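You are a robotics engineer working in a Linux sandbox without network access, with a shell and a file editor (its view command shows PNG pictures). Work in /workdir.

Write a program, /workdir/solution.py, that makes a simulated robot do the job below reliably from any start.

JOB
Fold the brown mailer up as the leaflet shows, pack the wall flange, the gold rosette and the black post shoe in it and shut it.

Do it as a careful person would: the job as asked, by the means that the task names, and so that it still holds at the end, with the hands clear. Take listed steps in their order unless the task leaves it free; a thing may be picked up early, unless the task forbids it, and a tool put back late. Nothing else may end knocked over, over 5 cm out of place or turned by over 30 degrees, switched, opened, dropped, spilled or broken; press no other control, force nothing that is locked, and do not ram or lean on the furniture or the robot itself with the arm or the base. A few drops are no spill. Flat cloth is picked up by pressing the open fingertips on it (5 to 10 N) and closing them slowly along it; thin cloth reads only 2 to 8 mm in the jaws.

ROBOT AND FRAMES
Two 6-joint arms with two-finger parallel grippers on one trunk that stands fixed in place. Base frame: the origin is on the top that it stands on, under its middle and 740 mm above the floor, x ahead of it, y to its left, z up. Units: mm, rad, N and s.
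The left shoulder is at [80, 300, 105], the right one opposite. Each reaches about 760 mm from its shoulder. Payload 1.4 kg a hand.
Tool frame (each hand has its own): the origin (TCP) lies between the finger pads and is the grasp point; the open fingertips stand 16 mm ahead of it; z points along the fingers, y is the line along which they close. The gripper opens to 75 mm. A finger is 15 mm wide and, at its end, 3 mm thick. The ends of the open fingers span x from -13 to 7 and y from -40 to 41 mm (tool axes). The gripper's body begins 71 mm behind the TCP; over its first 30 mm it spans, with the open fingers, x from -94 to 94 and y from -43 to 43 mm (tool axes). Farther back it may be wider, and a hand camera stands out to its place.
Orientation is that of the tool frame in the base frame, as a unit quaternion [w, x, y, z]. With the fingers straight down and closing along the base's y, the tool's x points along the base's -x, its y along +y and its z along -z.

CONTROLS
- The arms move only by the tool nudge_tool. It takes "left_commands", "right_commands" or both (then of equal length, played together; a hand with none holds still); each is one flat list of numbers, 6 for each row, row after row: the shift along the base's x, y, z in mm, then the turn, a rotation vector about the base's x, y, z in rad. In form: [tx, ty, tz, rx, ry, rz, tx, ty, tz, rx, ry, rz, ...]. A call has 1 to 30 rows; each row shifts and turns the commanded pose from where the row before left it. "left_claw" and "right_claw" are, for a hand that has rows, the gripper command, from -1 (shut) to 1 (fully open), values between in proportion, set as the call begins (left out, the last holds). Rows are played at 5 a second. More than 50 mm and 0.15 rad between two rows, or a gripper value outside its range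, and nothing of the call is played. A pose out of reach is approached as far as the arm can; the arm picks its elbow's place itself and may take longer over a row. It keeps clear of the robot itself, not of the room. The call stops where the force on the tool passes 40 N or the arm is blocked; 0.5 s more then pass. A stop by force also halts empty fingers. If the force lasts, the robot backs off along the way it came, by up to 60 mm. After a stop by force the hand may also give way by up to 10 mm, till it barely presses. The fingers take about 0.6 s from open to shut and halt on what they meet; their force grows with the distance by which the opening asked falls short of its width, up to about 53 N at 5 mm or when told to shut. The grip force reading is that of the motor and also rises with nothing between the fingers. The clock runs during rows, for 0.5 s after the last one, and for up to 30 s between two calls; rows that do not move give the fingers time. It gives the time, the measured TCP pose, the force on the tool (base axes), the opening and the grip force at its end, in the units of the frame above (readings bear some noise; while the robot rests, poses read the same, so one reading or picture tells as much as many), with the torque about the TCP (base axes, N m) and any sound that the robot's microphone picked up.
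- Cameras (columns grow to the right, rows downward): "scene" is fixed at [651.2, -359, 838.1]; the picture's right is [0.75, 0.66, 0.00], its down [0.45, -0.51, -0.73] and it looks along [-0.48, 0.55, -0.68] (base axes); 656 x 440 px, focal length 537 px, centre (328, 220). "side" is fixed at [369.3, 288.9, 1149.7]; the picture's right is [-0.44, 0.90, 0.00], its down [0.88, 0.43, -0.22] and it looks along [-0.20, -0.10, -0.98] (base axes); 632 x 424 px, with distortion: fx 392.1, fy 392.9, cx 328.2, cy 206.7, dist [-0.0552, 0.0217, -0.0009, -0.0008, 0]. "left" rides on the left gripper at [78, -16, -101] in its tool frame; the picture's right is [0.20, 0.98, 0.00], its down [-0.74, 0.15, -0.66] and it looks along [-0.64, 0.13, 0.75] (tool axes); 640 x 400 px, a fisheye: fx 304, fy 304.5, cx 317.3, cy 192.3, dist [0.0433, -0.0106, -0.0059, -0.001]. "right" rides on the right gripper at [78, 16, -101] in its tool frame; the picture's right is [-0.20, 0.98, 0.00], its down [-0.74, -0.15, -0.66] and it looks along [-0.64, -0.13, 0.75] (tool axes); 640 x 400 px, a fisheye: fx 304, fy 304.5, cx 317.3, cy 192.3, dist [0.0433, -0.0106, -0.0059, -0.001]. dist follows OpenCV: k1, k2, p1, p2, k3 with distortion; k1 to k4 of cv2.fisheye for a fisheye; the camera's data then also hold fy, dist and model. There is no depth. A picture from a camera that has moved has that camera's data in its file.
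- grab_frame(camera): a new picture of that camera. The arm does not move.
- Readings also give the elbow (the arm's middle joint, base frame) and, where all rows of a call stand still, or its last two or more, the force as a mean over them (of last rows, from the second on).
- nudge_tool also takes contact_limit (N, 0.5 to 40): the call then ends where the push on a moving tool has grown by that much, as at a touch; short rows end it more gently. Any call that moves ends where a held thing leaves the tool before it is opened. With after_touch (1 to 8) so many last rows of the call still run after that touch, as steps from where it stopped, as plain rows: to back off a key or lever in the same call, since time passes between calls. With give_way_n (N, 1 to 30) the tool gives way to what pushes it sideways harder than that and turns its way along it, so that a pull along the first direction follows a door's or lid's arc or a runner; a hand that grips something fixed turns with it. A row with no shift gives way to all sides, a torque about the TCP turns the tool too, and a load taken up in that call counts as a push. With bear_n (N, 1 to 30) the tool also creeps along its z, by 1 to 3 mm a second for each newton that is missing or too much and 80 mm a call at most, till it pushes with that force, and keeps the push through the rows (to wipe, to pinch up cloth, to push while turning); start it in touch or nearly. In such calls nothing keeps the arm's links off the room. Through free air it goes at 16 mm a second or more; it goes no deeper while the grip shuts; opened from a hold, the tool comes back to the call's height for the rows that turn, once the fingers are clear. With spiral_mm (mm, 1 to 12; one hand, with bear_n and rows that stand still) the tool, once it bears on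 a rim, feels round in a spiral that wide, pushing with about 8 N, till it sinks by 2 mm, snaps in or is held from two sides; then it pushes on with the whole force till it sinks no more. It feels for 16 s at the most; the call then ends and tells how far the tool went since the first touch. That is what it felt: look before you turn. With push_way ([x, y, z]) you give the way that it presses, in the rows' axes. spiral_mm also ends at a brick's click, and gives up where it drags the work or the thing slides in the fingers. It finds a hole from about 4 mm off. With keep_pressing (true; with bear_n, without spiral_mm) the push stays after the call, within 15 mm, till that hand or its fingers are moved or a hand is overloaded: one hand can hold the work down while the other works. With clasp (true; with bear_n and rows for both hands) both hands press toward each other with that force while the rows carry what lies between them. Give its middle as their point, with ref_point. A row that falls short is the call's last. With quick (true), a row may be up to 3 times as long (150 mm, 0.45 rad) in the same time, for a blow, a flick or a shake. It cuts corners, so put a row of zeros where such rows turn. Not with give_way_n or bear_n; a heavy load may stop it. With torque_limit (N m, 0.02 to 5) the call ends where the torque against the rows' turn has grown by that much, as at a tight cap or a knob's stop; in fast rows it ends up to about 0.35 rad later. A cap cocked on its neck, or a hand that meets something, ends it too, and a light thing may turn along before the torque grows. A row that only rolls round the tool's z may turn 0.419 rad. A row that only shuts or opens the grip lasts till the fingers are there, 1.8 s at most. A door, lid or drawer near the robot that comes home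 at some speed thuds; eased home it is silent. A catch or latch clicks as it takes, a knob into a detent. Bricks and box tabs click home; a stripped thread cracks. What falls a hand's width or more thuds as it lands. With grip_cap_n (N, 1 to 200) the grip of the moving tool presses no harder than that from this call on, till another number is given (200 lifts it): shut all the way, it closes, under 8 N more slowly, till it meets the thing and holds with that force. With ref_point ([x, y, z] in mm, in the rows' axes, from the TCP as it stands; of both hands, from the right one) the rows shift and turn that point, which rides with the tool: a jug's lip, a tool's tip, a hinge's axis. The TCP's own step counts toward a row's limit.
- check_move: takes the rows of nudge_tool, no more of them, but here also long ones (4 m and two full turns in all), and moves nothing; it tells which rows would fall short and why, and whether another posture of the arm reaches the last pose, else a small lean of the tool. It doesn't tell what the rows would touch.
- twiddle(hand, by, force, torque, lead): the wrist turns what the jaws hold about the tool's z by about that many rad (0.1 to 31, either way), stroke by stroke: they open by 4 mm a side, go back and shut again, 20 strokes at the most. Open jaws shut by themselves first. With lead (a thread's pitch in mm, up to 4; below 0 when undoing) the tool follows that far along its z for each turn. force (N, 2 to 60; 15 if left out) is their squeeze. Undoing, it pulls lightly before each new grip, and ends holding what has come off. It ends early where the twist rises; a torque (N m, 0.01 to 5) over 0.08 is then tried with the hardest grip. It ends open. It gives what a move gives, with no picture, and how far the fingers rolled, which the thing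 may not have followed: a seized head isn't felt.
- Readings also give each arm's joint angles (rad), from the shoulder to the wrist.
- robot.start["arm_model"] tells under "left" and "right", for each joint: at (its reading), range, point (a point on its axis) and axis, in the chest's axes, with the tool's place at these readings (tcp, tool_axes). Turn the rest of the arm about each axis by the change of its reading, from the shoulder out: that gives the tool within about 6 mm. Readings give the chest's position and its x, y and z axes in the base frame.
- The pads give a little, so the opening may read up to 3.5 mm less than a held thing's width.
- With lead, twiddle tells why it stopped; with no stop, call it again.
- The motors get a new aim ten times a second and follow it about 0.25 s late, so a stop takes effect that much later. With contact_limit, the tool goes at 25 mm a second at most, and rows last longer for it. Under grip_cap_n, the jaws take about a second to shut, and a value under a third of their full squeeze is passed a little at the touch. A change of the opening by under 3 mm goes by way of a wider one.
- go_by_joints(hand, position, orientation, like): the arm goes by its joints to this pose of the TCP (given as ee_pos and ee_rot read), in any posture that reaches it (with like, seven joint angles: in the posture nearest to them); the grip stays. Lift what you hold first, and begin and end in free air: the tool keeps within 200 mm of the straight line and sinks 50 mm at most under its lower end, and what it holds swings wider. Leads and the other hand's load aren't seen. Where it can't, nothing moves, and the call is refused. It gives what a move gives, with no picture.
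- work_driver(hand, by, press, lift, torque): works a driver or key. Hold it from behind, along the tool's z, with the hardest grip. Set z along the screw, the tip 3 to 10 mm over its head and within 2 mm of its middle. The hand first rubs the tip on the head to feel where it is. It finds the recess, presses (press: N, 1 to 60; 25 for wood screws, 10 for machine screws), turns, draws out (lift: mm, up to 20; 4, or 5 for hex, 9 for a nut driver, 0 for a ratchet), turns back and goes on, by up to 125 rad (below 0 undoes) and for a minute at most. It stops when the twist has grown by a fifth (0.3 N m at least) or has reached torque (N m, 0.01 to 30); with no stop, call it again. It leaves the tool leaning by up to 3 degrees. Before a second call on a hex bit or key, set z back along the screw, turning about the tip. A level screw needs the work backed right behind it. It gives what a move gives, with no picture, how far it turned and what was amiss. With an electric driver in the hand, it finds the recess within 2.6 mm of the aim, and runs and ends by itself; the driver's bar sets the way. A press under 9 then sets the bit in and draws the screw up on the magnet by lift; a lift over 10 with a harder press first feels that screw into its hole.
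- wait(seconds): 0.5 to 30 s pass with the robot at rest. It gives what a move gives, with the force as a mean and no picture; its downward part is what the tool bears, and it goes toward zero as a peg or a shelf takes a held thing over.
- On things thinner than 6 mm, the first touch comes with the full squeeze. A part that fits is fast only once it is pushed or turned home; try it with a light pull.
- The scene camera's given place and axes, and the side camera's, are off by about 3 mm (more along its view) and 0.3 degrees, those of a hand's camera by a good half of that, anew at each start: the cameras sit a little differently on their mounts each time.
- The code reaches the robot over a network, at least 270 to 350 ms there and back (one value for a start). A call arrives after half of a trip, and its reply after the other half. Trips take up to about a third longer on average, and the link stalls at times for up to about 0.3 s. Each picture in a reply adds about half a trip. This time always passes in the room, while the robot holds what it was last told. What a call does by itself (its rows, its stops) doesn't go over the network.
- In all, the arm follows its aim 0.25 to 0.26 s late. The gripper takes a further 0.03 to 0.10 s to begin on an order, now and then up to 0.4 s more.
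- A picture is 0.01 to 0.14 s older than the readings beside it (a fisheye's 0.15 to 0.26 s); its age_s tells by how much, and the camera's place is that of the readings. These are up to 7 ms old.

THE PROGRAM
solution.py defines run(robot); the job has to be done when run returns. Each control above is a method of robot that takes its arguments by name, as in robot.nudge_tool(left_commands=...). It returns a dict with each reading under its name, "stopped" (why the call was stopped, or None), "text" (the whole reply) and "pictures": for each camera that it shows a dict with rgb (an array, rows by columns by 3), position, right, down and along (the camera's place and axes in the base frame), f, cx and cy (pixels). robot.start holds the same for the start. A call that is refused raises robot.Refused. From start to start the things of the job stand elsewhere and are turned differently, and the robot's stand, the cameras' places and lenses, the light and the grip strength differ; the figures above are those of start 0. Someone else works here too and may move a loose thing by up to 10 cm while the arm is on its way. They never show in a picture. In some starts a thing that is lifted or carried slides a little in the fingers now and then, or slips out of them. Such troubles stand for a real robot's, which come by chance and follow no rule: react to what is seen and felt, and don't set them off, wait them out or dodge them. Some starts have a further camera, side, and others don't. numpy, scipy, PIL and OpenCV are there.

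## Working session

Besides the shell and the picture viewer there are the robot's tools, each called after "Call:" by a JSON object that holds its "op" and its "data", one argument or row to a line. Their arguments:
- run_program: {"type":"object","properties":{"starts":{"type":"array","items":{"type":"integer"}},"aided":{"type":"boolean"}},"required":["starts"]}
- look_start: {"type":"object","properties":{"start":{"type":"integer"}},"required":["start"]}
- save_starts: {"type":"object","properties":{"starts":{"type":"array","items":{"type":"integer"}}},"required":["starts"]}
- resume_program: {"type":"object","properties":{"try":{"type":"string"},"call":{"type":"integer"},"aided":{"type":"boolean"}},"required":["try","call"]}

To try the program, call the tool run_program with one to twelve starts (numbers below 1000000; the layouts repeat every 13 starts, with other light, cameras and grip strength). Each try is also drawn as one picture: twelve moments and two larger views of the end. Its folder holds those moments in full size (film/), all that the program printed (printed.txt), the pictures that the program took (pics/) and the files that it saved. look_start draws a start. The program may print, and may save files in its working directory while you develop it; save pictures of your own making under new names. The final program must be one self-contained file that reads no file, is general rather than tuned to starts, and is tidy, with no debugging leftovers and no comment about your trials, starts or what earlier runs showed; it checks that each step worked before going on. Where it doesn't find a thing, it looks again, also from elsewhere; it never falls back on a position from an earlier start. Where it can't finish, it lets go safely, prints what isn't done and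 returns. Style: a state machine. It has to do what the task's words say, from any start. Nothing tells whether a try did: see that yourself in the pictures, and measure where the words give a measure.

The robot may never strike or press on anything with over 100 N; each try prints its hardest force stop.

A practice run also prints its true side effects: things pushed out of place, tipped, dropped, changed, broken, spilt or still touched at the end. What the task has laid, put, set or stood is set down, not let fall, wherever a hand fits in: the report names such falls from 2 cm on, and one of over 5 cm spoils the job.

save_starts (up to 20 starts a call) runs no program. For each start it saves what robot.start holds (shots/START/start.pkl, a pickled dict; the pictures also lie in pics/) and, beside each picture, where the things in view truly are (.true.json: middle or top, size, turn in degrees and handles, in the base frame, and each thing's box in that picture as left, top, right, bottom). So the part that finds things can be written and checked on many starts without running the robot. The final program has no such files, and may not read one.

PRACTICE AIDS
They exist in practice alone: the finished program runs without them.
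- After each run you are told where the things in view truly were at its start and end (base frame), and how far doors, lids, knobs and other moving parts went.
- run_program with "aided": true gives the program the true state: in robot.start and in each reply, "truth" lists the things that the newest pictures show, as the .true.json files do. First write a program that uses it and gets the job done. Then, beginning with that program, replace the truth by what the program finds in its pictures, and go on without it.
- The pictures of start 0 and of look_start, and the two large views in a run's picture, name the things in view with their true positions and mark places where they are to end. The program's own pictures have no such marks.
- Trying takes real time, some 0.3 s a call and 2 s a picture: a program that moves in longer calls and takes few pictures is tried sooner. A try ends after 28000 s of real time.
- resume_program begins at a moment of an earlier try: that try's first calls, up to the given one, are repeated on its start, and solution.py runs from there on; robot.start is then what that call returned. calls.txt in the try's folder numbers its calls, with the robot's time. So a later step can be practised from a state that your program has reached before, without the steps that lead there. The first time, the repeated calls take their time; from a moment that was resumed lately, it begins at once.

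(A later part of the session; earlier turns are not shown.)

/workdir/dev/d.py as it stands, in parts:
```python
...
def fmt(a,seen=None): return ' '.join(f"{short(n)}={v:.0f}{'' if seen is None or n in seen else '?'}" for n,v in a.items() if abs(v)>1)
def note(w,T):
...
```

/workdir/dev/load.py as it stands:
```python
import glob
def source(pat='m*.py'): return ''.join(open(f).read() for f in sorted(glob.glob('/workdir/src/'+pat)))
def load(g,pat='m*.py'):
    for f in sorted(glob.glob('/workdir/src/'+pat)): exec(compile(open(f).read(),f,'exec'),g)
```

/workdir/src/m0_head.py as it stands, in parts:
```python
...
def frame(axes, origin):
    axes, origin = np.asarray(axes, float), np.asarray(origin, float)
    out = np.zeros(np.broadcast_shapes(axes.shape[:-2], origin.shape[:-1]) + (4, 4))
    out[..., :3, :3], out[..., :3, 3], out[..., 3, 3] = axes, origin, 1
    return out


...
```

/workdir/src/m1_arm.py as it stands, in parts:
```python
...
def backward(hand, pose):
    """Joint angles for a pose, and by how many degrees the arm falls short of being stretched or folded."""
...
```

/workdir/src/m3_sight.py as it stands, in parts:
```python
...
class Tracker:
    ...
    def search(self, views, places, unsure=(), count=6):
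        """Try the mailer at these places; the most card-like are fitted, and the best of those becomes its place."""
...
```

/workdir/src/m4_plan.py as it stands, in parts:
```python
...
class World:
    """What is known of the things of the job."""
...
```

```bash
cd /workdir; (FROM=WINGS timeout 300 ./R dev/fake.py 0 > /tmp/f0.txt 2>&1 &) ; ./L 081 39011 440 500 | cut -c1-260 | tail -40
```

```text
  . 445 lead<fold_front_ear L (-67,-37,43.2)(-66,-39,43.3) u(.12,.09,.99) F(-1,2,1) w2.0 g50 
  . 447 lead<fold_front_ear L (-96,-22,42.2)(-94,-22,42.1) u(.01,.16,.99) F(0,-1,1) w2.0 g49 
  . 448 let_go<fold_front_ear L (-108,-23,41.5)(-82,-23,41.6) u(.00,.17,.99) F(-1,0,0) w26.1 g0 
  . 449 back_off<let_go L (-108,-17,84.2)(-82,-17,84.2) u(.00,.16,.99) F(0,-0,-1) w26.1 g0 
  . 450 lift_off<fold_front_ear R (196,-18,62.5)(232,18,61.9) u(.02,-.00,1.00) F(1,-0,-2) w50.5 g0 
  . 453 travel<view_of L (-118,5,96.3)(-102,67,134.9) u(-.92,-.02,.39) F(1,-0,0) w74.8 g0 
  u 457 lerilescsi ok  931/1588 ['LFe'] left  2.5s
  = 457 t997 look (201,15,-116) err -4,-2,0.4  front=92? back=43? RFe=88 RBe=93 LFe=87 LBe=87 Li=15/20!
> 457 slide left front (201,180,-80)
  . 458 travel<park R (333,308,150.7)(383,305,150.3) u(-.01,-.43,.91) F(-1,-1,-2) w50.5 g0 
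  . 459 travel<approach L (34,-40,87.8)(34,-63,90.3) u(-.27,.11,.96) F(2,2,1) w23.3 g0 
  u 460 le ok  104/199  left  0.1s
  . 462 get_round<take_hold L (46,-42,47.3)(46,-66,49.7) u(-.27,.10,.96) F(-0,-0,1) w23.3 g0 
  . 463 pinch<take_hold L (47,-52,47.5)(47,-54,47.7) u(-.27,.09,.96) F(-1,-1,2) w2.6 g24 
  . 464 pinch<take_hold L (46,-51,48.0)(46,-54,48.3) u(-.27,.09,.96) F(0,-1,2) w2.7 g50 
  . 465 slide<attempt L (-83,-83,47.5)(-81,-85,47.7) u(-.26,-.09,.96) F(2,1,1) w2.7 g50 
  . 466 let_go<slide L (48,-38,46.5)(47,-63,48.4) u(-.27,.08,.96) F(0,-0,1) w24.6 g0 
  . 467 back_off<let_go L (35,-37,88.9)(34,-62,91.0) u(-.27,.08,.96) F(-1,0,-1) w24.6 g0 
  . 469 travel<view_of L (-80,37,115.1)(-69,105,144.9) u(-.82,-.12,.56) F(1,-1,1) w75.1 g0 
  u 471 lele ok  292/501  left  0.3s
  = 471 t1034 look (206,178,-81) err -4,-3,0.3  front=92 back=43 RFe=87? RBe=92 LFe=89 LBe=88 Li=17
> 471 prise 20 left m17 Ri roll=40 [212.   0.   3.]
  . 472 travel<approach L (173,-3,50.8)(248,-2,50.9) u(-.00,-.00,1.00) F(-3,-0,-0) w75.1 g0 
  u 473 le ok  143/250  left  0.3s
  . 475 prise<attempt L (175,-2,2.4)(250,-2,-1.0) u(.05,-.01,1.00) F(1,1,4) w75.0 g0 
  . 476 prise<attempt L (176,-0,-0.7)(250,-1,-4.1) u(.05,-.00,1.00) F(-5,-1,22) w74.6 g0 
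  . 477 prise<attempt L (178,0,-0.7)(246,-0,-3.6) u(.04,-.01,1.00) F(2,0,22) w68.6 g20 
  . 478 prise<attempt L (178,0,-0.7)(246,-0,-3.6) u(.04,-.01,1.00) F(2,0,23) w68.4 g19 
  . 479 prise<attempt L (176,-1,2.5)(226,-2,43.9) u(-.64,-.01,.77) F(4,0,13) w64.5 g12 
  . 481 prise<attempt L (177,-1,4.8)(233,-1,54.2) u(-.66,-.01,.75) F(-0,-1,-2) w74.6 g0 
  . 482 back_off<prise L (151,-2,46.4)(208,-2,94.2) u(-.64,-.00,.77) F(1,-0,-1) w74.7 g0 
  . 484 travel<view_of L (62,51,170.5)(-10,32,170.8) u(.13,-.50,.86) F(-1,0,-0) w74.7 g0 
  u 488 lelescsi FAIL  -379/1089 ['Ri'] left ['Ri'] 1.4s
  u 490 lelescsiscsi FAIL search -704/1729 ['Ri'] left ['Ri'] 6.3s
  . 491 travel<view_of L (-75,27,120.8)(-54,90,155.9) u(-.77,-.10,.63) F(0,0,1) w74.7 g0 
  . 492 travel<view_of L (-78,36,128.0)(-66,101,161.4) u(-.78,-.16,.60) F(2,-1,-2) w74.7 g0 
  u 496 lelescsilescsi FAIL  -770/2240 ['Ri'] left ['Ri'] 2.7s
  u 498 lelescsilescsiscsi FAIL search -1003/3093 ['Ri'] left ['Ri'] 8.7s
  . 499 travel<view_of R (167,88,148.9)(188,30,107.6) u(.95,.20,.23) F(1,2,1) w74.7 g0 
  . 500 travel<view_of R (165,88,142.6)(188,30,102.1) u(.95,.22,.23) F(0,-2,-1) w74.7 g0 
```

```bash
cd /workdir; for s in 1300 2601 3902 5203 6504 7805 9106 10407 13009 26010 39011 52012; do echo -n "$s: "; python3 - <<E
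import re
out=[]
for l in open('runs/081_start$s/log.txt'):
    if l.startswith('>'): out.append(l.split()[2][:6])
    m=re.search(r' back=([\d/]+)',l)
    if l.startswith('  =') and m: out[-1]+=':'+m[1]
    if 'pack' in l: break
print(' '.join(o for o in out if ':' in o))
E
done; cat dev/tr.py; cat /tmp/f0.txt
```

```text
1300: raise_:48 slide:47 fold_f:45 fold_f:46 prise:46 fold_f:46 fold_f:45 prise:46 roll_i:48 roll_i:48 roll_i:48 slide:45 roll_i:48 roll_i:47 roll_i:47 slide:45 roll_i:48 roll_i:47 roll_i:47 slide:45 roll_i:47
2601: raise_:43 slide:42 fold_f:42 fold_f:42 prise:42 fold_f:41 fold_f:41 prise:42 roll_i:45 roll_i:45 roll_i:45 slide:42 roll_i:46 roll_i:84 slide:84 roll_i:84
3902: raise_:44 slide:43 fold_f:43 fold_f:43 prise:43 fold_f:42 fold_f:42 prise:43 roll_i:45 roll_i:84 roll_i:84
5203: raise_:47 slide:47:47 slide:45 fold_f:45 fold_f:45 prise:46 slide:43 fold_f:43 fold_f:43 prise:43 slide:42 roll_i:48 roll_i:47 roll_i:47 slide:45 slide:44 roll_i:83 slide:84 roll_i:84 roll_i:84 slide:83
6504: raise_:7/23 raise_:48 slide:42 fold_f:42 fold_f:42 prise:42 fold_f:42 slide:43 fold_f:42 fold_f:42 slide:42 prise:44 slide:43 roll_i:47 roll_i:48
7805: raise_:45 slide:43 fold_f:43 fold_f:43 prise:42 fold_f:42 fold_f:42 prise:43 roll_i:46 roll_i:46 roll_i:46 slide:42 roll_i:45 roll_i:46 roll_i:82 slide:83 roll_i:84 slide:83
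9106: raise_:47 slide:42 fold_f:41 fold_f:41 prise:41 fold_f:41 fold_f:41 prise:41 roll_i:47 roll_i:83 roll_i:84 roll_i:89
10407: raise_:46 slide:42 fold_f:41 fold_f:42 prise:42 fold_f:41 fold_f:41 prise:41 roll_i:46 roll_i:84 roll_i:84 roll_i:84 roll_i:84 slide:84 roll_i:84 roll_i:85 roll_i:84 slide:84 roll_i:83 roll_i:83 roll_i:83 slide:84
13009: raise_:47 slide:44 fold_f:44 fold_f:44 prise:44 fold_f:43 fold_f:44 prise:43 roll_i:47 roll_i:47 roll_i:47 slide:45 roll_i:46 roll_i:47 roll_i:47 slide:44 roll_i:48 roll_i:46 roll_i:47 slide:44 roll_i:47
26010: raise_:46 slide:43 fold_f:42 fold_f:42 prise:43 fold_f:42 fold_f:42 prise:42 roll_i:45 roll_i:46 roll_i:82 roll_i:84 roll_i:84 roll_i:84 slide:83 roll_i:84 roll_i:85 slide:84
39011: raise_:47 slide:44 fold_f:45 fold_f:45 prise:45 slide:44 fold_f:43 fold_f:43 slide:43
52012: raise_:40 slide:39 fold_f:39 fold_f:39 prise:40 fold_f:39 fold_f:39 prise:38 roll_i:45 roll_i:45 roll_i:85 roll_i:85 roll_i:84 roll_i:84 slide:84 roll_i:83 roll_i:83 roll_i:83 slide:84
"""true hinge angles in a run's pictures: tr.py run start from to"""
from d import *
def truth(run,s,a,b):
    for f in sorted(glob.glob(f'/workdir/runs/{run:03d}_start{s}/p[0-9]*.pkl')):
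        n=int(os.path.basename(f)[1:-4])
        if a<=n<=b:
            p=pickle.load(open(f,'rb')); w=World(); seen=note(w,p['truth'] or []); yield n,p,w,seen
if __name__=='__main__':
    for n,p,w,seen in truth(*map(int,sys.argv[1:5])): print(n,p['cam'][:2],w.place if 'base' in seen else '',fmt({k:v for k,v in w.angles.items() if k in seen}))
0 [130. 130.  99.] | bring_Rw:rl23 | tuck_i:rl25 | | The mailer is folded, packed and shut.
   calls 40 sim 105s cpu 2s
```

```bash
cd /workdir; grep -n "raise_back_wall" runs/081_start39011/log.txt | head -2; grep -n "^> .*raise_back" runs/081_start*/log.txt | cut -c1-140; n=$(grep "^> .*raise_back" runs/081_start39011/log.txt | head -1 | cut -d' ' -f2); U=1 ./F 081 39011 $n $((n+22))
```

```text
230:> 282 raise_back_wall 14 left m13 LBe lean=52 swing=70 up=46 [-95. 100.  29.]
239:  . 292 swing_back_wall<raise_back_wall L (-95,43,52.7)(-93,43,52.8) u(-.00,-.77,.64) F(-1,1,9) w2.1 g50 
runs/081_start10407/log.txt:198:> 244 raise_back_wall 14 left m12 LBe lean=44 swing=60 up=35 [-95.  89.  33.]
runs/081_start1300/log.txt:180:> 224 raise_back_wall 17 right m15 RBe lean=44 swing=60 up=35 [95. 89. 33.]
runs/081_start13009/log.txt:179:> 219 raise_back_wall 19 left m17 LBe lean=44 swing=60 up=35 [-95.  88.  33.]
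runs/081_start2601/log.txt:274:> 340 raise_back_wall 14 right m16 RBe lean=44 swing=60 up=35 [95. 88. 33.]
runs/081_start26010/log.txt:214:> 262 raise_back_wall 19 left m17 LBe lean=44 swing=60 up=35 [-95.  88.  34.]
runs/081_start39011/log.txt:230:> 282 raise_back_wall 14 left m13 LBe lean=52 swing=70 up=46 [-95. 100.  29.]
runs/081_start3902/log.txt:213:> 263 raise_back_wall 18 right m16 RBe lean=52 swing=70 up=46 [95. 99. 31.]
runs/081_start52012/log.txt:221:> 268 raise_back_wall 14 right m13 RBe lean=52 swing=70 up=46 [ 95. 100.  30.]
runs/081_start52012/log.txt:230:> 278 raise_back_wall 14 left m13 LBe lean=52 swing=70 up=46 [-95. 100.  30.]
runs/081_start5203/log.txt:194:> 236 raise_back_wall 21 left m19 LBe lean=44 swing=60 up=24 [-95.  78.  34.]
runs/081_start6504/log.txt:188:> 232 raise_back_wall 11 right m16 RBe lean=44 swing=60 up=35 [95. 88. 33.]
runs/081_start6504/log.txt:208:> 256 raise_back_wall 8 right m13 RBe lean=52 swing=70 up=46 [95. 95. 35.]
runs/081_start7805/log.txt:220:> 270 raise_back_wall 14 right m16 RBe lean=44 swing=70 up=35 [95. 87. 34.]
runs/081_start9106/log.txt:185:> 232 raise_back_wall 18 right m16 RBe lean=44 swing=60 up=24 [95. 77. 34.]
282 ririscsi ok  1002/1126 ['LBe'] left  1.4s
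282 t633 look (111,21,-92) err -2,-3,0.0  front=91 RFe=-23 RBe=89 LFe=-23? LBe=89?
## 282 BACK_WALL t633 wall855 cpu115
> 282 raise_back_wall 14 left m13 LBe lean=52 swing=70 up=46 [-95. 100.  29.]
283 travel<park R (418,244,150.7)(486,212,149.5) u(-.17,-.38,.91) F(-0,-3,-2) w75.0 g0 
284 travel<approach L (-108,116,78.7)(-84,116,78.6) u(-.00,.31,.95) F(-1,-2,-1) w23.9 g0 
285 le ok  123/181  left  0.1s
287 get_round<clasp L (-108,101,32.3)(-84,101,32.2) u(-.00,.31,.95) F(2,1,2) w23.9 g0 
288 pinch<clasp L (-97,100,32.1)(-94,100,32.1) u(-.00,.31,.95) F(-1,-0,1) w3.0 g11 
289 pinch<clasp L (-97,100,32.1)(-94,100,32.1) u(-.00,.31,.95) F(0,0,-0) w3.0 g11 
290 pinch<clasp L (-99,100,32.1)(-92,100,32.0) u(-.00,.31,.95) F(-0,-1,-0) w7.4 g0 
291 pinch<clasp L (-96,100,32.0)(-94,100,32.0) u(-.00,.31,.95) F(1,0,-1) w2.1 g50 
292 swing_back_wall<raise_back_wall L (-95,43,52.7)(-93,43,52.8) u(-.00,-.77,.64) F(-1,1,9) w2.1 g50 
293 swing_back_wall<raise_back_wall L (-95,43,52.7)(-93,43,52.7) u(-.00,-.77,.64) F(-1,-2,10) w2.4 g18 
294 swing_back_wall<raise_back_wall L (-95,21,36.8)(-93,21,36.8) u(-.00,-.77,.64) F(1,1,10) w2.8 g19 
296 raise_back_wall L (-95,20,36.2)(-93,20,36.3) u(-.00,-.77,.64) F(1,2,13) w2.1 g50 
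297 lead<ease_back_wall L (-97,61,51.5)(-95,61,51.5) u(.00,-.10,.99) F(-2,-1,1) w2.1 g50 
298 let_go<raise_back_wall L (-109,61,51.4)(-83,62,51.4) u(.00,-.11,.99) F(-0,-0,0) w26.0 g0 
299 back_off<let_go L (-110,58,94.5)(-84,58,94.4) u(.01,-.10,1.00) F(-2,0,-1) w26.0 g0 
301 travel<view_of L (-33,24,153.5)(35,42,178.7) u(-.41,.49,.77) F(-1,-2,-0) w74.7 g0 
```

```bash
cd /workdir; cat > dev/tl.py <<'E'
from d import *
run,s,a,b=map(int,sys.argv[1:5])
for f in sorted(glob.glob(f'/workdir/runs/{run:03d}_start{s}/p[0-9]*.pkl')):
    n=int(os.path.basename(f)[1:-4])
    if a<=n<=b:
        p=pickle.load(open(f,'rb')); w=World(); seen=note(w,p['truth'] or [])
        t=[x.get('tilt') for x in p['truth'] or [] if x['name']=='brown mailer']
        print(n,p['cam'][:2],t,w.place if 'base' in seen else '',fmt({k:v for k,v in w.angles.items() if k in seen}))
E
./R dev/tl.py 81 39011 470 490; ./R dev/tl.py 81 6504 595 648; ./R dev/tl.py 81 6504 232 258;  python3 - <<'E'
import glob,pickle,os
for d in sorted(glob.glob('/workdir/runs/081_*')):
    out=[]
    for f in sorted(glob.glob(d+'/p[0-9]*.pkl'),key=lambda f:int(os.path.basename(f)[1:-4])):
        p=pickle.load(open(f,'rb'))
        t=[x.get('tilt') for x in p['truth'] or [] if x['name']=='brown mailer']
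        if t and abs(t[0])>1.5: out.append(f"{os.path.basename(f)[1:-4]}:{t[0]:.0f}")
    print(d[-6:],*out[:30])
E
```

```text
471 le [0] [210. 181. -81.] front=91 back=43 RBe=89 LFe=88 LBe=89 Li=20
473 le [0] [210. 181. -81.] front=91 back=43 RFe=87 RBe=89 LFe=88
483 le [16] [208. 192. -83.] front=89 back=43 RFe=88 RBe=89 Ri=19 LFe=88
486 le [22] [209. 205. -86.] front=89 back=44 RFe=87 RBe=89 LFe=88 LBe=89
487 sc [22] [209. 205. -86.] front=89 back=44 RFe=87 RBe=89 LFe=88 LBe=89
488 si [22] [209. 205. -86.] front=89 back=44 RFe=87 RBe=89 LFe=88 LBe=89
489 sc [22] [209. 205. -86.] front=89 back=44 RFe=87 RBe=89 LFe=88 LBe=89
490 si [22] [209. 205. -86.] front=89 back=44 RFe=87 RBe=89 LFe=88 LBe=89
595 le [0] [ 248.  -91. -105.] back=47 RFe=87 RBe=88 LBe=88 Lo=51 Lt=41 Li=71
596 sc [0] [ 248.  -91. -105.] back=47 RFe=87 RBe=88 LBe=88 Lo=51 Lt=41 Li=71
597 si [0] [ 248.  -91. -105.] back=47 RFe=87 RBe=88 LBe=88 Lo=51 Lt=41 Li=71
600 ri [0] [ 248.  -91. -105.] front=89 back=47 RFe=87 RBe=88 Ri=23 LBe=88
610 le [0] [ 250.  -90. -106.] back=88 RFe=87 RBe=87 LFe=88 Lo=51 Lt=41 Li=71
641 le [22] [215. -72. 163.] 
642 ri [44] [217. -88. 162.] 
646 le [44] [217. -88. 162.] 
647 sc [44] [217. -88. 162.] 
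648 si [44] [217. -88. 162.] 
232 si [0] [126. -23. -86.] front=89 RBe=90 LFe=-23 LBe=89
235 ri [0] [126. -23. -86.] front=89 RFe=-23 RBe=90 LBe=89
250 ri [16] [110. -23. -86.] front=90 back=23 RFe=-23 RBe=90 LBe=89
254 ri [16] [110. -23. -86.] front=90 back=23 RFe=-23 RBe=90 LBe=89
255 sc [16] [110. -23. -86.] front=90 back=23 RFe=-23 RBe=90 LBe=89
256 si [16] [110. -23. -86.] front=90 back=23 RFe=-23 RBe=90 LBe=89
258 ri [16] [110. -23. -86.] front=90 back=23 RFe=-23 RBe=90 LBe=89
t10407
rt1300
t13009
rt2601
t26010
t39011 181:3 483:16 486:22 487:22 488:22 489:22 490:22 494:20 495:20 496:20 497:20 498:20 502:20 503:20 504:20 505:20 506:20
rt3902 1141:152 1145:152 1146:152
t52012
rt5203
rt6504 250:16 254:16 255:16 256:16 258:16 641:22 642:44 646:44 647:44 648:44 649:44 650:44 653:44 654:44 655:44 656:44 657:44 660:44 661:44 662:44 663:44 664:44
rt7805
rt9106
```

```bash
cd /workdir; cat > dev/pv.py <<'E'
from d import *
run,s=map(int,sys.argv[1:3]); I=[]
for n in sys.argv[3:]:
    p=pickle.load(open(f'/workdir/runs/{run:03d}_start{s}/p{int(n):03d}.pkl','rb')); I.append(cv2.resize(p['pic']['rgb'],(560,360)))
while len(I)%2: I.append(0*I[0])
cv2.imwrite('/workdir/v/a.png',np.vstack([np.hstack(I[i:i+2]) for i in range(0,len(I),2)])[...,::-1])
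E
./R dev/pv.py 81 39011 473 483 486 487
```

```text
(no output)
```

View /workdir/v/a.png

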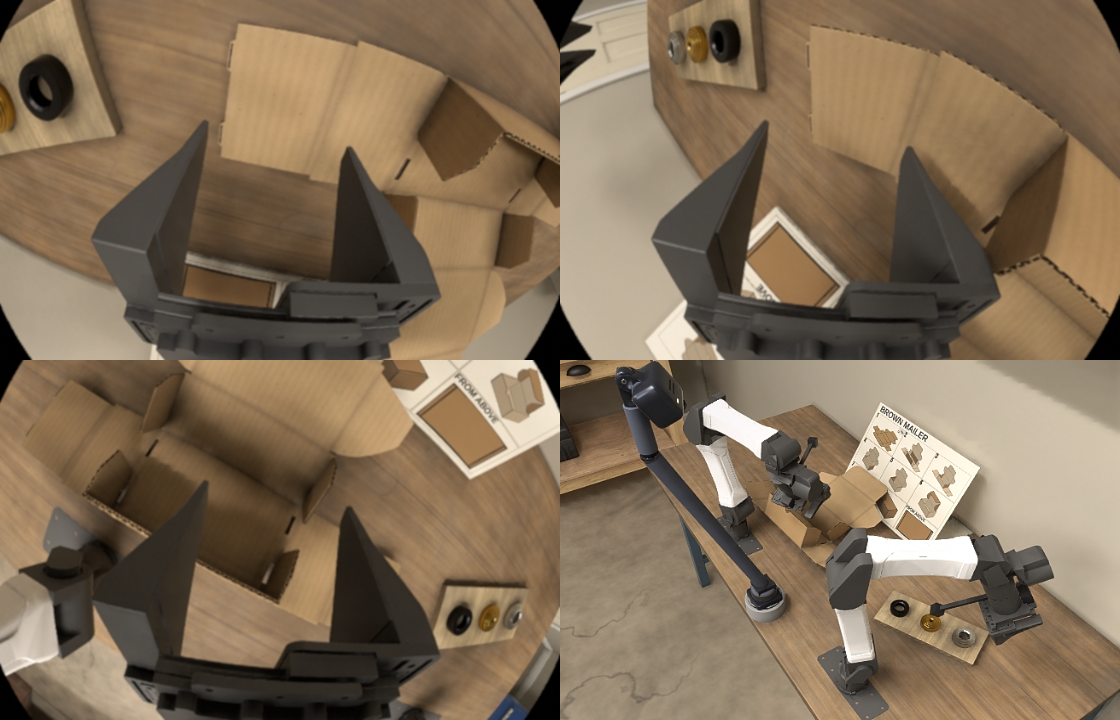

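```bash
cd /workdir; ./L 081 3902 | awk '{n=($1==">"||$1=="="||$1=="!!"||$1=="##")?$2+0:0; if(n>690) print}' | cut -c1-150 | tail -32; ./F 081 3902 1125 1142
```

```text
  = 816 t1773 look (233,3,-89) err 0,1,-0.1  front=90 back=90 lid=62 tuck=51 Rw=86 Lw=84/89!
> 816 tuck_in 26 left m24 spot=15 lean=35 [ -9. -52. 129.] | right m22 s=1 lean=30 tilt=0 [ 94. -20.  76.]
  = 850 t1837 look (241,4,-93) err -0,-0,0.6  front=91 back=91 lid=70 tuck=51 Rw=86 Lw=84/89!
> 850 shut 27 left m24 heading=225 tilt=15 [  0. -28. 103.]
  = 863 t1869 look (241,5,-94) err 0,0,0.3  front=90 back=91 lid=69/73! tuck=50 Rw=86 Lw=87
> 863 shut 27 left m24 heading=225 tilt=15 [  0. -26. 106.]
  = 875 t1896 look (241,6,-94) err 1,0,0.3  front=91 back=91 lid=68 tuck=50 Rw=86 Lw=87
> 875 shut 27 left m24 heading=225 tilt=15 [  0. -26. 107.]
  = 887 t1924 look (241,7,-94) err 1,1,0.2  front=90 back=91 lid=67 tuck=49 Rw=86 Lw=88
> 887 tuck_in 16 right m13 spot=0 lean=35 [ -6. -57. 119.] | left m18 s=-1 lean=40 tilt=15 [-94. -20.  77.]
  = 920 t1987 look (250,9,-89) err 1,2,0.5  front=91 back=91 lid=68 tuck=51 Rw=86 Lw=87
> 920 shut 27 left m24 heading=225 tilt=15 [  0. -26. 107.]
  = 933 t2018 look (249,8,-88)   front=91 back=91 lid=67 tuck=49 Rw=86 Lw=88
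> 933 tuck_in 19 right m15 spot=0 lean=35 [ -6. -56. 120.] | left m18 s=-1 lean=40 tilt=15 [-94. -20.  77.]
  = 966 t2080 look (260,13,-82) err 0,1,-0.1  front=91 back=91 lid=71 tuck=50 Rw=85 Lw=87
> 966 shut 27 left m24 heading=225 tilt=15 [  0. -27. 103.]
  = 979 t2110 look (260,13,-82)   front=91 back=91 lid=70 tuck=49 Rw=85 Lw=88
> 979 shut 27 left m24 heading=180 tilt=15 [  0. -27. 104.]
  = 993 t2139 look (260,13,-82)   front=92 back=91 lid=67 tuck=49 Rw=85 Lw=88
> 993 tuck_in 21 left m17 spot=0 lean=35 [  6. -57. 120.] | right m21 s=1 lean=40 tilt=0 [ 94. -20.  76.]
  = 1027 t2206 look (277,12,-91) err 0,2,-0.5  front=94 back=91 lid=70 tuck=50 Rw=86 Lw=88
> 1027 shut 27 left m24 heading=225 tilt=15 [  0. -28. 104.]
  = 1040 t2237 look (278,12,-91) err 1,2,0.6  front=95 back=91 lid=68 tuck=50 Rw=86 Lw=90
> 1040 shut 27 left m24 heading=225 tilt=15 [  0. -26. 107.]
  = 1052 t2266 look (277,12,-92) err 0,2,0.5  front=97/91! back=91 lid=69 tuck=50 Rw=86 Lw=91
> 1052 shut 27 left m24 heading=225 tilt=15 [  0. -26. 106.]
  = 1064 t2295 look (277,12,-92) err 0,1,0.5  front=96/91! back=91 lid=67 tuck=49 Rw=86 Lw=92
> 1064 tuck_in 26 left m24 spot=15 lean=35 [ -9. -57. 120.] | right m22 s=1 lean=30 tilt=0 [ 94. -20.  76.]
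  = 1099 t2361 look (289,10,-98) err 1,1,0.0  front=97/91! back=91 lid=70 tuck=51 Rw=86 Lw=92
> 1099 shut 27 left m24 heading=225 tilt=15 [  0. -27. 104.]
  = 1112 t2392 look (289,11,-98) err 1,2,0.0  front=97/91! back=91 lid=67 tuck=50 Rw=86 Lw=92
> 1112 tuck_in 26 left m24 spot=15 lean=35 [ -9. -56. 120.] | right m22 s=1 lean=30 tilt=0 [ 94. -20.  76.]
1125 tuck_in L (-8,-14,117.5)(-8,-78,78.8) F(-0,-0,2) w75.0 g0 
1126 tuck_in L (-8,-13,117.0)(-8,-77,77.9) F(0,-1,0) w75.0 g0 
1127 tuck_in L (-8,5,99.2)(-9,-62,65.9) F(-0,-2,-0) w75.0 g0 
1128 tuck_in L (-9,9,100.5)(-10,-58,66.2) F(-2,-2,-0) w75.0 g0 
1129 tuck_in L (-11,13,101.7)(-11,-54,66.7) F(-0,-2,-1) w75.0 g0 
1130 tuck_in L (-12,35,111.1)(-11,-40,106.0) F(-0,-2,-0) w75.0 g0 
1131 tuck_in L (-8,31,109.5)(-8,-44,107.1) F(-1,-1,0) w75.0 g0 
1132 tuck_in L (-8,28,108.8)(-8,-47,107.2) F(0,0,0) w75.0 g0 
1133 tuck_in L (-6,23,101.1)(-7,-52,93.9) F(1,0,1) w75.0 g0 
1134 tuck_in L (-8,23,101.0)(-8,-52,93.2) F(-1,1,2) w75.0 g0 
1135 tuck_in L (-8,21,97.2)(-8,-53,87.9) F(-0,1,3) w75.0 g0 
1136 tuck_in L (-8,21,96.7)(-8,-53,87.2) F(-0,-0,2) w75.0 g0 
1137 tuck_in L (-15,-19,80.5)(-14,-94,79.0) F(-3,-1,9) w75.0 g0 
1139 tuck_in L (-9,-22,145.4)(-9,-97,145.0) F(-0,0,-1) w75.0 g0 
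1140 tuck_in R (128,-21,119.2)(128,-21,119.2) F(-1,1,0) w0.0 g45 {'heard': 'thud, thud, thud'}
```

```bash
cd /workdir; n=$(grep "^## .* PACK" runs/081_start9106/log.txt | head -1 | cut -d' ' -f2); U=1 W=230 ./F 081 9106 $n $((n+45)) | cut -c1-230; python3 - <<'E'
import pickle
p=pickle.load(open('/workdir/runs/081_start9106/p005.pkl','rb')) if 0 else None
E
ls runs/081_start9106 | grep -v "pkl"
```

```text
575 lerile ok  612/614  left  0.5s
575 t1245 look (225,-13,-91) err -7,6,-0.4  front=87 back=89
## 575 STATION t1245 wall1629 cpu184
## 575 PACK t1245 wall1630 cpu185
> 575 pack 21 left m18 tilt=39 [40. 21. 57.]
576 travel<park R (411,122,153.3)(443,106,153.3) u(-.20,-.39,.90) F(-0,2,1) w35.8 g0 
577 travel<pick_up L (-663,-249,79.3)(-717,-197,79.7) u(.43,.45,.78) F(-2,1,0) w74.7 g0 
578 le wall flange [  8.7 694.6  15. ] 0.68 err [-11.3  12.6   0. ]
579 pick_up<pack L (-675,-261,25.1)(-729,-210,25.3) u(.43,.46,.78) F(-1,1,-0) w74.7 g0 
580 pick_up<pack L (-683,-253,24.1)(-722,-217,24.3) u(.44,.45,.78) F(-1,1,1) w52.7 g16 
581 pick_up<pack L (-684,-253,24.1)(-721,-218,24.3) u(.43,.45,.78) F(-0,1,1) w52.0 g40 
582 pick_up<pack L (-681,-253,73.7)(-719,-217,73.3) u(.42,.45,.79) F(1,0,-3) w52.0 g41 
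583 travel<approach L (-225,-103,496.5)(-233,-103,547.9) u(-.59,-.80,-.08) F(-1,1,-3) w52.0 g40 
584 travel<approach L (-137,-121,497.6)(-143,-111,548.2) u(-.82,-.57,.02) F(-0,-1,-0) w52.0 g40 {'left hand out of reach': "row 8 (row 8: the arm can't take that pose from this posture; short 
!! 584 Setback in packing the parts: the arm was stopped on its way.
585 withdraw<unwind L (-137,-123,495.8)(-142,-113,546.5) u(-.83,-.56,.03) F(0,-0,0) w52.0 g41 
586 back_off<withdraw L (-135,-125,543.5)(-140,-114,594.2) u(-.83,-.55,.04) F(0,-0,-3) w52.0 g40 
587 travel<put_back L (-684,-252,79.7)(-722,-217,79.8) u(.42,.45,.78) F(-0,1,0) w52.0 g40 
588 travel<put_back L (-683,-252,73.7)(-721,-216,73.4) u(.43,.46,.78) F(-1,0,1) w52.0 g41 
589 put_back<unwind L (-685,-252,24.1)(-723,-216,24.5) u(.44,.46,.77) F(-1,1,4) w52.0 g40 
590 put_back<unwind L (-674,-260,71.7)(-728,-208,71.5) u(.44,.46,.77) F(1,-0,-1) w75.0 g0 
592 travel<view_of L (-323,36,598.9)(-250,33,582.7) u(-.07,-.99,-.14) F(-0,0,-2) w75.0 g0 
593 travel<view_of L (-290,-1,616.3)(-221,-25,599.7) u(-.36,-.91,-.22) F(-0,0,2) w75.0 g0 {'left hand out of reach': "row 5 (row 5: the arm can't take that pose from this posture; short by 17.
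595 lescsi ok  571/728  left  0.3s
595 t1307 look (222,-14,-91) err -10,5,-0.2  front=84? back=87
596 travel<view_of L (-289,5,614.8)(-220,-19,597.9) u(-.36,-.91,-.21) F(0,-1,1) w75.0 g0 {'left hand out of reach': "row 1 (row 1: the arm can't take that pose from this posture; short by 24.0
598 scsi wall flange [ 18. 684.  15.] 0.72 err [-1.  1.  0.]
599 travel<view_of L (-666,-102,129.4)(-608,-146,146.7) u(.42,.75,.51) F(-1,0,-0) w75.0 g0 
601 le wall flange [ 14.  687.3  15. ] 0.66 err [-5.   4.3  0. ]
> 601 pack 20 left m22 tilt=39 [40. 21. 57.]
602 travel<pick_up L (-727,-245,75.8)(-663,-206,76.6) u(.33,-.55,.77) F(-1,0,-0) w75.0 g0 
603 le wall flange [ 21.3 693.2  15. ] 0.71 err [ 2.3 10.2  0. ]
604 pick_up<pack L (-735,-240,23.6)(-671,-201,24.0) u(.33,-.55,.77) F(-0,-1,0) w75.0 g0 
605 pick_up<pack L (-725,-234,22.1)(-680,-206,22.1) u(.34,-.55,.77) F(-1,-1,1) w52.8 g17 
606 pick_up<pack L (-726,-234,22.2)(-680,-206,22.3) u(.33,-.55,.77) F(-1,1,1) w53.2 g41 
607 pick_up<pack L (-723,-233,70.6)(-678,-205,71.4) u(.33,-.55,.77) F(0,-0,-2) w53.2 g40 
608 travel<approach L (-122,-199,413.3)(-123,-231,455.8) u(-.99,.14,.09) F(-1,1,-2) w53.2 g41 
609 travel<approach L (-143,-237,440.9)(-148,-267,484.6) u(-.98,.20,.03) F(1,0,-1) w53.2 g41 {'left hand out of reach': "row 2 (row 2: the arm can't take that pose from this posture; short by 
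!! 609 Setback in packing the parts: the arm was stopped on its way.
610 travel<put_back L (-724,-234,77.2)(-679,-206,77.7) u(.33,-.55,.77) F(0,-0,0) w53.2 g41 
611 put_back<unwind L (-725,-233,21.9)(-679,-205,22.2) u(.33,-.55,.77) F(2,1,0) w53.2 g41 
612 put_back<unwind L (-734,-238,72.8)(-671,-199,73.7) u(.32,-.55,.77) F(1,0,-1) w74.7 g0 
614 travel<view_of L (-124,-92,176.2)(-102,-41,225.8) u(-.85,-.12,.51) F(-0,0,2) w74.7 g0 
615 travel<view_of L (-124,-93,176.0)(-101,-42,225.3) u(-.85,-.11,.51) F(-0,1,-0) w74.7 g0 
617 lele ok  314/340  left  0.3s
617 t1364 look (225,-15,-92) err -7,4,-0.6  front=87 back=88
618 travel<view_of L (-674,-107,131.4)(-616,-151,148.8) u(.42,.76,.50) F(2,-1,-0) w74.7 g0 
620 le wall flange [ 14.6 688.5  15. ] 0.67 err [-4.4  4.5  0. ]
> 620 pack 15 left m13 tilt=45 [40. 21. 58.]
calls.txt
film
film.png
log.txt
pics
printed.txt
solution.py
```

```bash
cd /workdir; cat dev/r1.py | head -40; cat > dev/q1.py <<'E'
from d import *
import h3
for n in (578,594,597,603,613):
  try:
    p=pickle.load(open(f'/workdir/runs/081_start9106/p{n}.pkl','rb'))['read']
    w,x,y,z=p['left_ee_rot']; tcp=frame(Rotation.from_quat([x,y,z,w]).as_matrix(),p['left_ee_pos'])
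    print(n,np.degrees(backward(LEFT,tcp@TCP_TO_TIPS)[0]),np.degrees(p['left_joint angles']),p['left_ee_pos'])
  except Exception as e: print(n,e)
E
./R dev/q1.py; grep -c "can't take that pose" runs/081_*/log.txt | tr '\n' ' '; sed -n 1,60p dev/fake.py
```

```text
"""replay of a tracker update of a run"""
import sys; sys.path.insert(0,'/workdir/dev')
import os; os.environ['OMP_NUM_THREADS']='1'
cwd=os.getcwd(); os.chdir('/tmp')
import h3
from d import *
import d
os.chdir(cwd)
def jobat(run,start,n):
    D=f'/workdir/runs/{run:03d}_start{start}'; k=max(x for x in (int(os.path.basename(f)[1:-4]) for f in glob.glob(D+'/j*.pkl')) if x<=n)
    return pickle.load(open(f'{D}/j{k:03d}.pkl','rb')),D
def pic(j,D,n):
    p=pickle.load(open(f'{D}/p{n:03d}.pkl','rb'))
    for h,a in armsof(p['read']).items(): j.body.arms[h].q=a.q; j.body.arms[h].opening=a.opening
    v=View(j.eyes.cameras[p['cam']],p['pic'],j.body.arms); v.rgb=p['pic']['rgb']; v.n=n; v.truth=p['truth']; return v
def upd(run,start,n,count,s=''):
    """job as before update n, its last count views, ranges, true world"""
    j,D=jobat(run,start,n); st,cov,ranges,_=pickle.load(open(f'{D}/u{n:03d}{s}.pkl','rb')); T=j.eyes.tracker; T.state=st; T.covariance=cov
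    N=[k for k in range(n+1) if os.path.exists(f'{D}/p{k:03d}.pkl')][-count:]; V=[pic(j,D,k) for k in N]; t=World(); seen=set()
    for v in V: seen|=note(t,v.truth or [])
    return j,V,ranges,t,seen
def show(j,V,cols=2,scale=.8,angles=None,out='/workdir/v/a.png'): sheet([draw(v,j.world.place,angles or j.world.angles,label=f'{v.n} {v.camera.name}') for v in V],cols,out,scale)
578 [-85.5   4.1 111.7  37.2 118.2  43.1] [-85.5   4.1   0.  111.8  37.1 118.2  43. ] [36.5, 666.4, 91.7]
594 [-152.9  -10.7   49.5  245.2   84.6  166.4] [ 23.8 -26.5   0.   44.7  57.7  92.3 -12.8] [217.6, 248.4, 609.3]
597 [-154.6  -11.1   50.   244.9   86.6  166.6] [ 21.4 -26.4   0.   45.1  57.6  89.5 -12.4] [219.4, 246.5, 607.8]
603 [-108.8   16.7   95.7   59.    50.9  -74.8] [-108.8   16.7    0.    95.8   58.9   50.9  -74.8] [9.4, 671.9, 90.9]
613 [-107.4   17.7   95.2   57.6   51.   -73.1] [-107.4   17.7    0.    95.1   57.6   51.   -73.2] [16.6, 679.2, 87.9]
runs/081_start10407/log.txt:0 runs/081_start1300/log.txt:0 runs/081_start13009/log.txt:0 runs/081_start2601/log.txt:0 runs/081_start26010/log.txt:0 runs/081_start39011/log.txt:0 runs/081_start3902/log.txt:0 runs/081_start52012/log.txt:0 runs/081_start5203/log.txt:0 runs/081_start6504/log.txt:0 runs/081_start7805/log.txt:0 runs/081_start9106/log.txt:6 """offline run of the state machine on a perfect kinematic robot"""
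from d import *
import d
START=pickle.load(open('/workdir/shots/0/start.pkl','rb'))
class Robot:
    class Refused(Exception): pass
    def __init__(s):
        s.start=START; s.T={}; s.w={h:75. for h in HANDS}; s.n=0; s.t=0
        for h in HANDS:
            w,x,y,z=START[h+'_ee_rot']; s.T[h]=frame(Rotation.from_quat([x,y,z,w]).as_matrix(),START[h+'_ee_pos'])
    def reply(s):
        r=dict(stopped=None,text='',heard='click click')
        for h in HANDS:
            x,y,z,w=Rotation.from_matrix(s.T[h][:3,:3]).as_quat(); r.update({h+'_ee_rot':[w,x,y,z],h+'_ee_pos':s.T[h][:3,3].copy(),h+'_gripper_width':s.w[h],h+'_ft_force':[0,0,0],h+'_grip_force':50})
        return r
    def wait(s,seconds): s.n+=1; s.t+=seconds+.4; return s.reply()
    def check_move(s,**k): s.n+=1; s.t+=.4; return s.reply()
    def nudge_tool(s,**k):
        s.n+=1; f=sys._getframe(); L={}
        while f: L.setdefault(f.f_code.co_name,f.f_locals); f=f.f_back
        for h in HANDS:
            if h+'_commands' in k:
                R=np.reshape(k[h+'_commands'],(-1,6)); assert len(R)<=30 and norm(R[:,:3]).max()<50 and norm(R[:,3:]).max()<.15
                for r in R: s.T[h]=frame(Rotation.from_rotvec(r[3:]).as_matrix()@s.T[h][:3,:3],s.T[h][:3,3]+r[:3])
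            if h+'_claw' in k:
                s.w[h]=(k[h+'_claw']+1)*37.5
                if s.w[h]<1: s.w[h]=L['prise']['span'] if 'prise' in L else L['pinch']['thickness']-.7 if 'pinch' in L else PARTS[L['pick_up']['name']].width-1 if 'pick_up' in L else 9 if 'roll_in' in L else 2.3
        s.t+=.9+.2*len(R); return s.reply()
class FakeEyes(Eyes):
    def view(s,name): s.body.robot.t+=.6; v=View.__new__(View); v.camera=s.cameras[name]; v.q=v.camera.arm and v.camera.arm.q; return v
    def survey(s,with_hands):
        s.tracker=Tracker(s.world,list(s.cameras.values())); s.world.place=TRUE.place+DP
        for h in HANDS: s.body.park(h)
    def look(s,hands,ranges):
        if not s.view_of(hands[0],s.mailer_points()): print('[no vantage]',end='')
    def confirm(s,h): pass
    def confirm_part(s,h,n): pass
    def find_parts(s,names): s.world.parts.update({n:TRUE.parts[n] for n in names})
    def sees_packed(s,h,n): return True
d.Eyes=FakeEyes; d.MOST_SETBACKS=0
class J(Job):
    def advance(s):
        old=s.state; super().advance()
        if s.state!=old: print('|',end=' '); pickle.dump((s.world,s.state,s.packed),open(f'/tmp/fk_{s.lay}_{s.state.name}.pkl','wb'))
    def attempt(s,run,ways,sweep=()):
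        h=ways[0].how; p=s.body.planner; w=s.world
        if isinstance(run,partial): P=run.args[0][-1]; print(f"{ways[0].hand[0]}>({P[0]:.0f},{P[1]:.0f},{wrap(P[2]):.0f})",end=' ',flush=True)
        else: print(f"{run.__name__.replace('fold_','')[:6]}{short(h['name']) if 'name' in h else ''}:{''.join(x.hand[0] for x in ways)}{p.rate([[x] for x in ways],w.place[None])[0][0]:.0f}",end=' ',flush=True)
        super().attempt(run,ways,sweep)
def go(lay,dp=(0,0,0),stop=None):
    global TRUE,DP
    TRUE=shot(lay)[0]; DP=vec(*dp)
    for k in range(3):
        if len(TRUE.parts)<3: TRUE.parts.update(shot(lay+13)[0].parts)
    r=Robot(); j=J(r); j.lay=lay; t=time.time(); print(lay,TRUE.place,end=' ')
    if os.environ.get('FROM'):
        j.advance(); w,j.state,j.packed=pickle.load(open(f"/tmp/fk_{lay}_{os.environ['FROM']}.pkl",'rb')); j.world.__dict__.update(w.__dict__)
    stop=stop or os.environ.get('TO')
    if stop:
        while j.state!=State[stop] and j.setbacks<1: j.advance()
```

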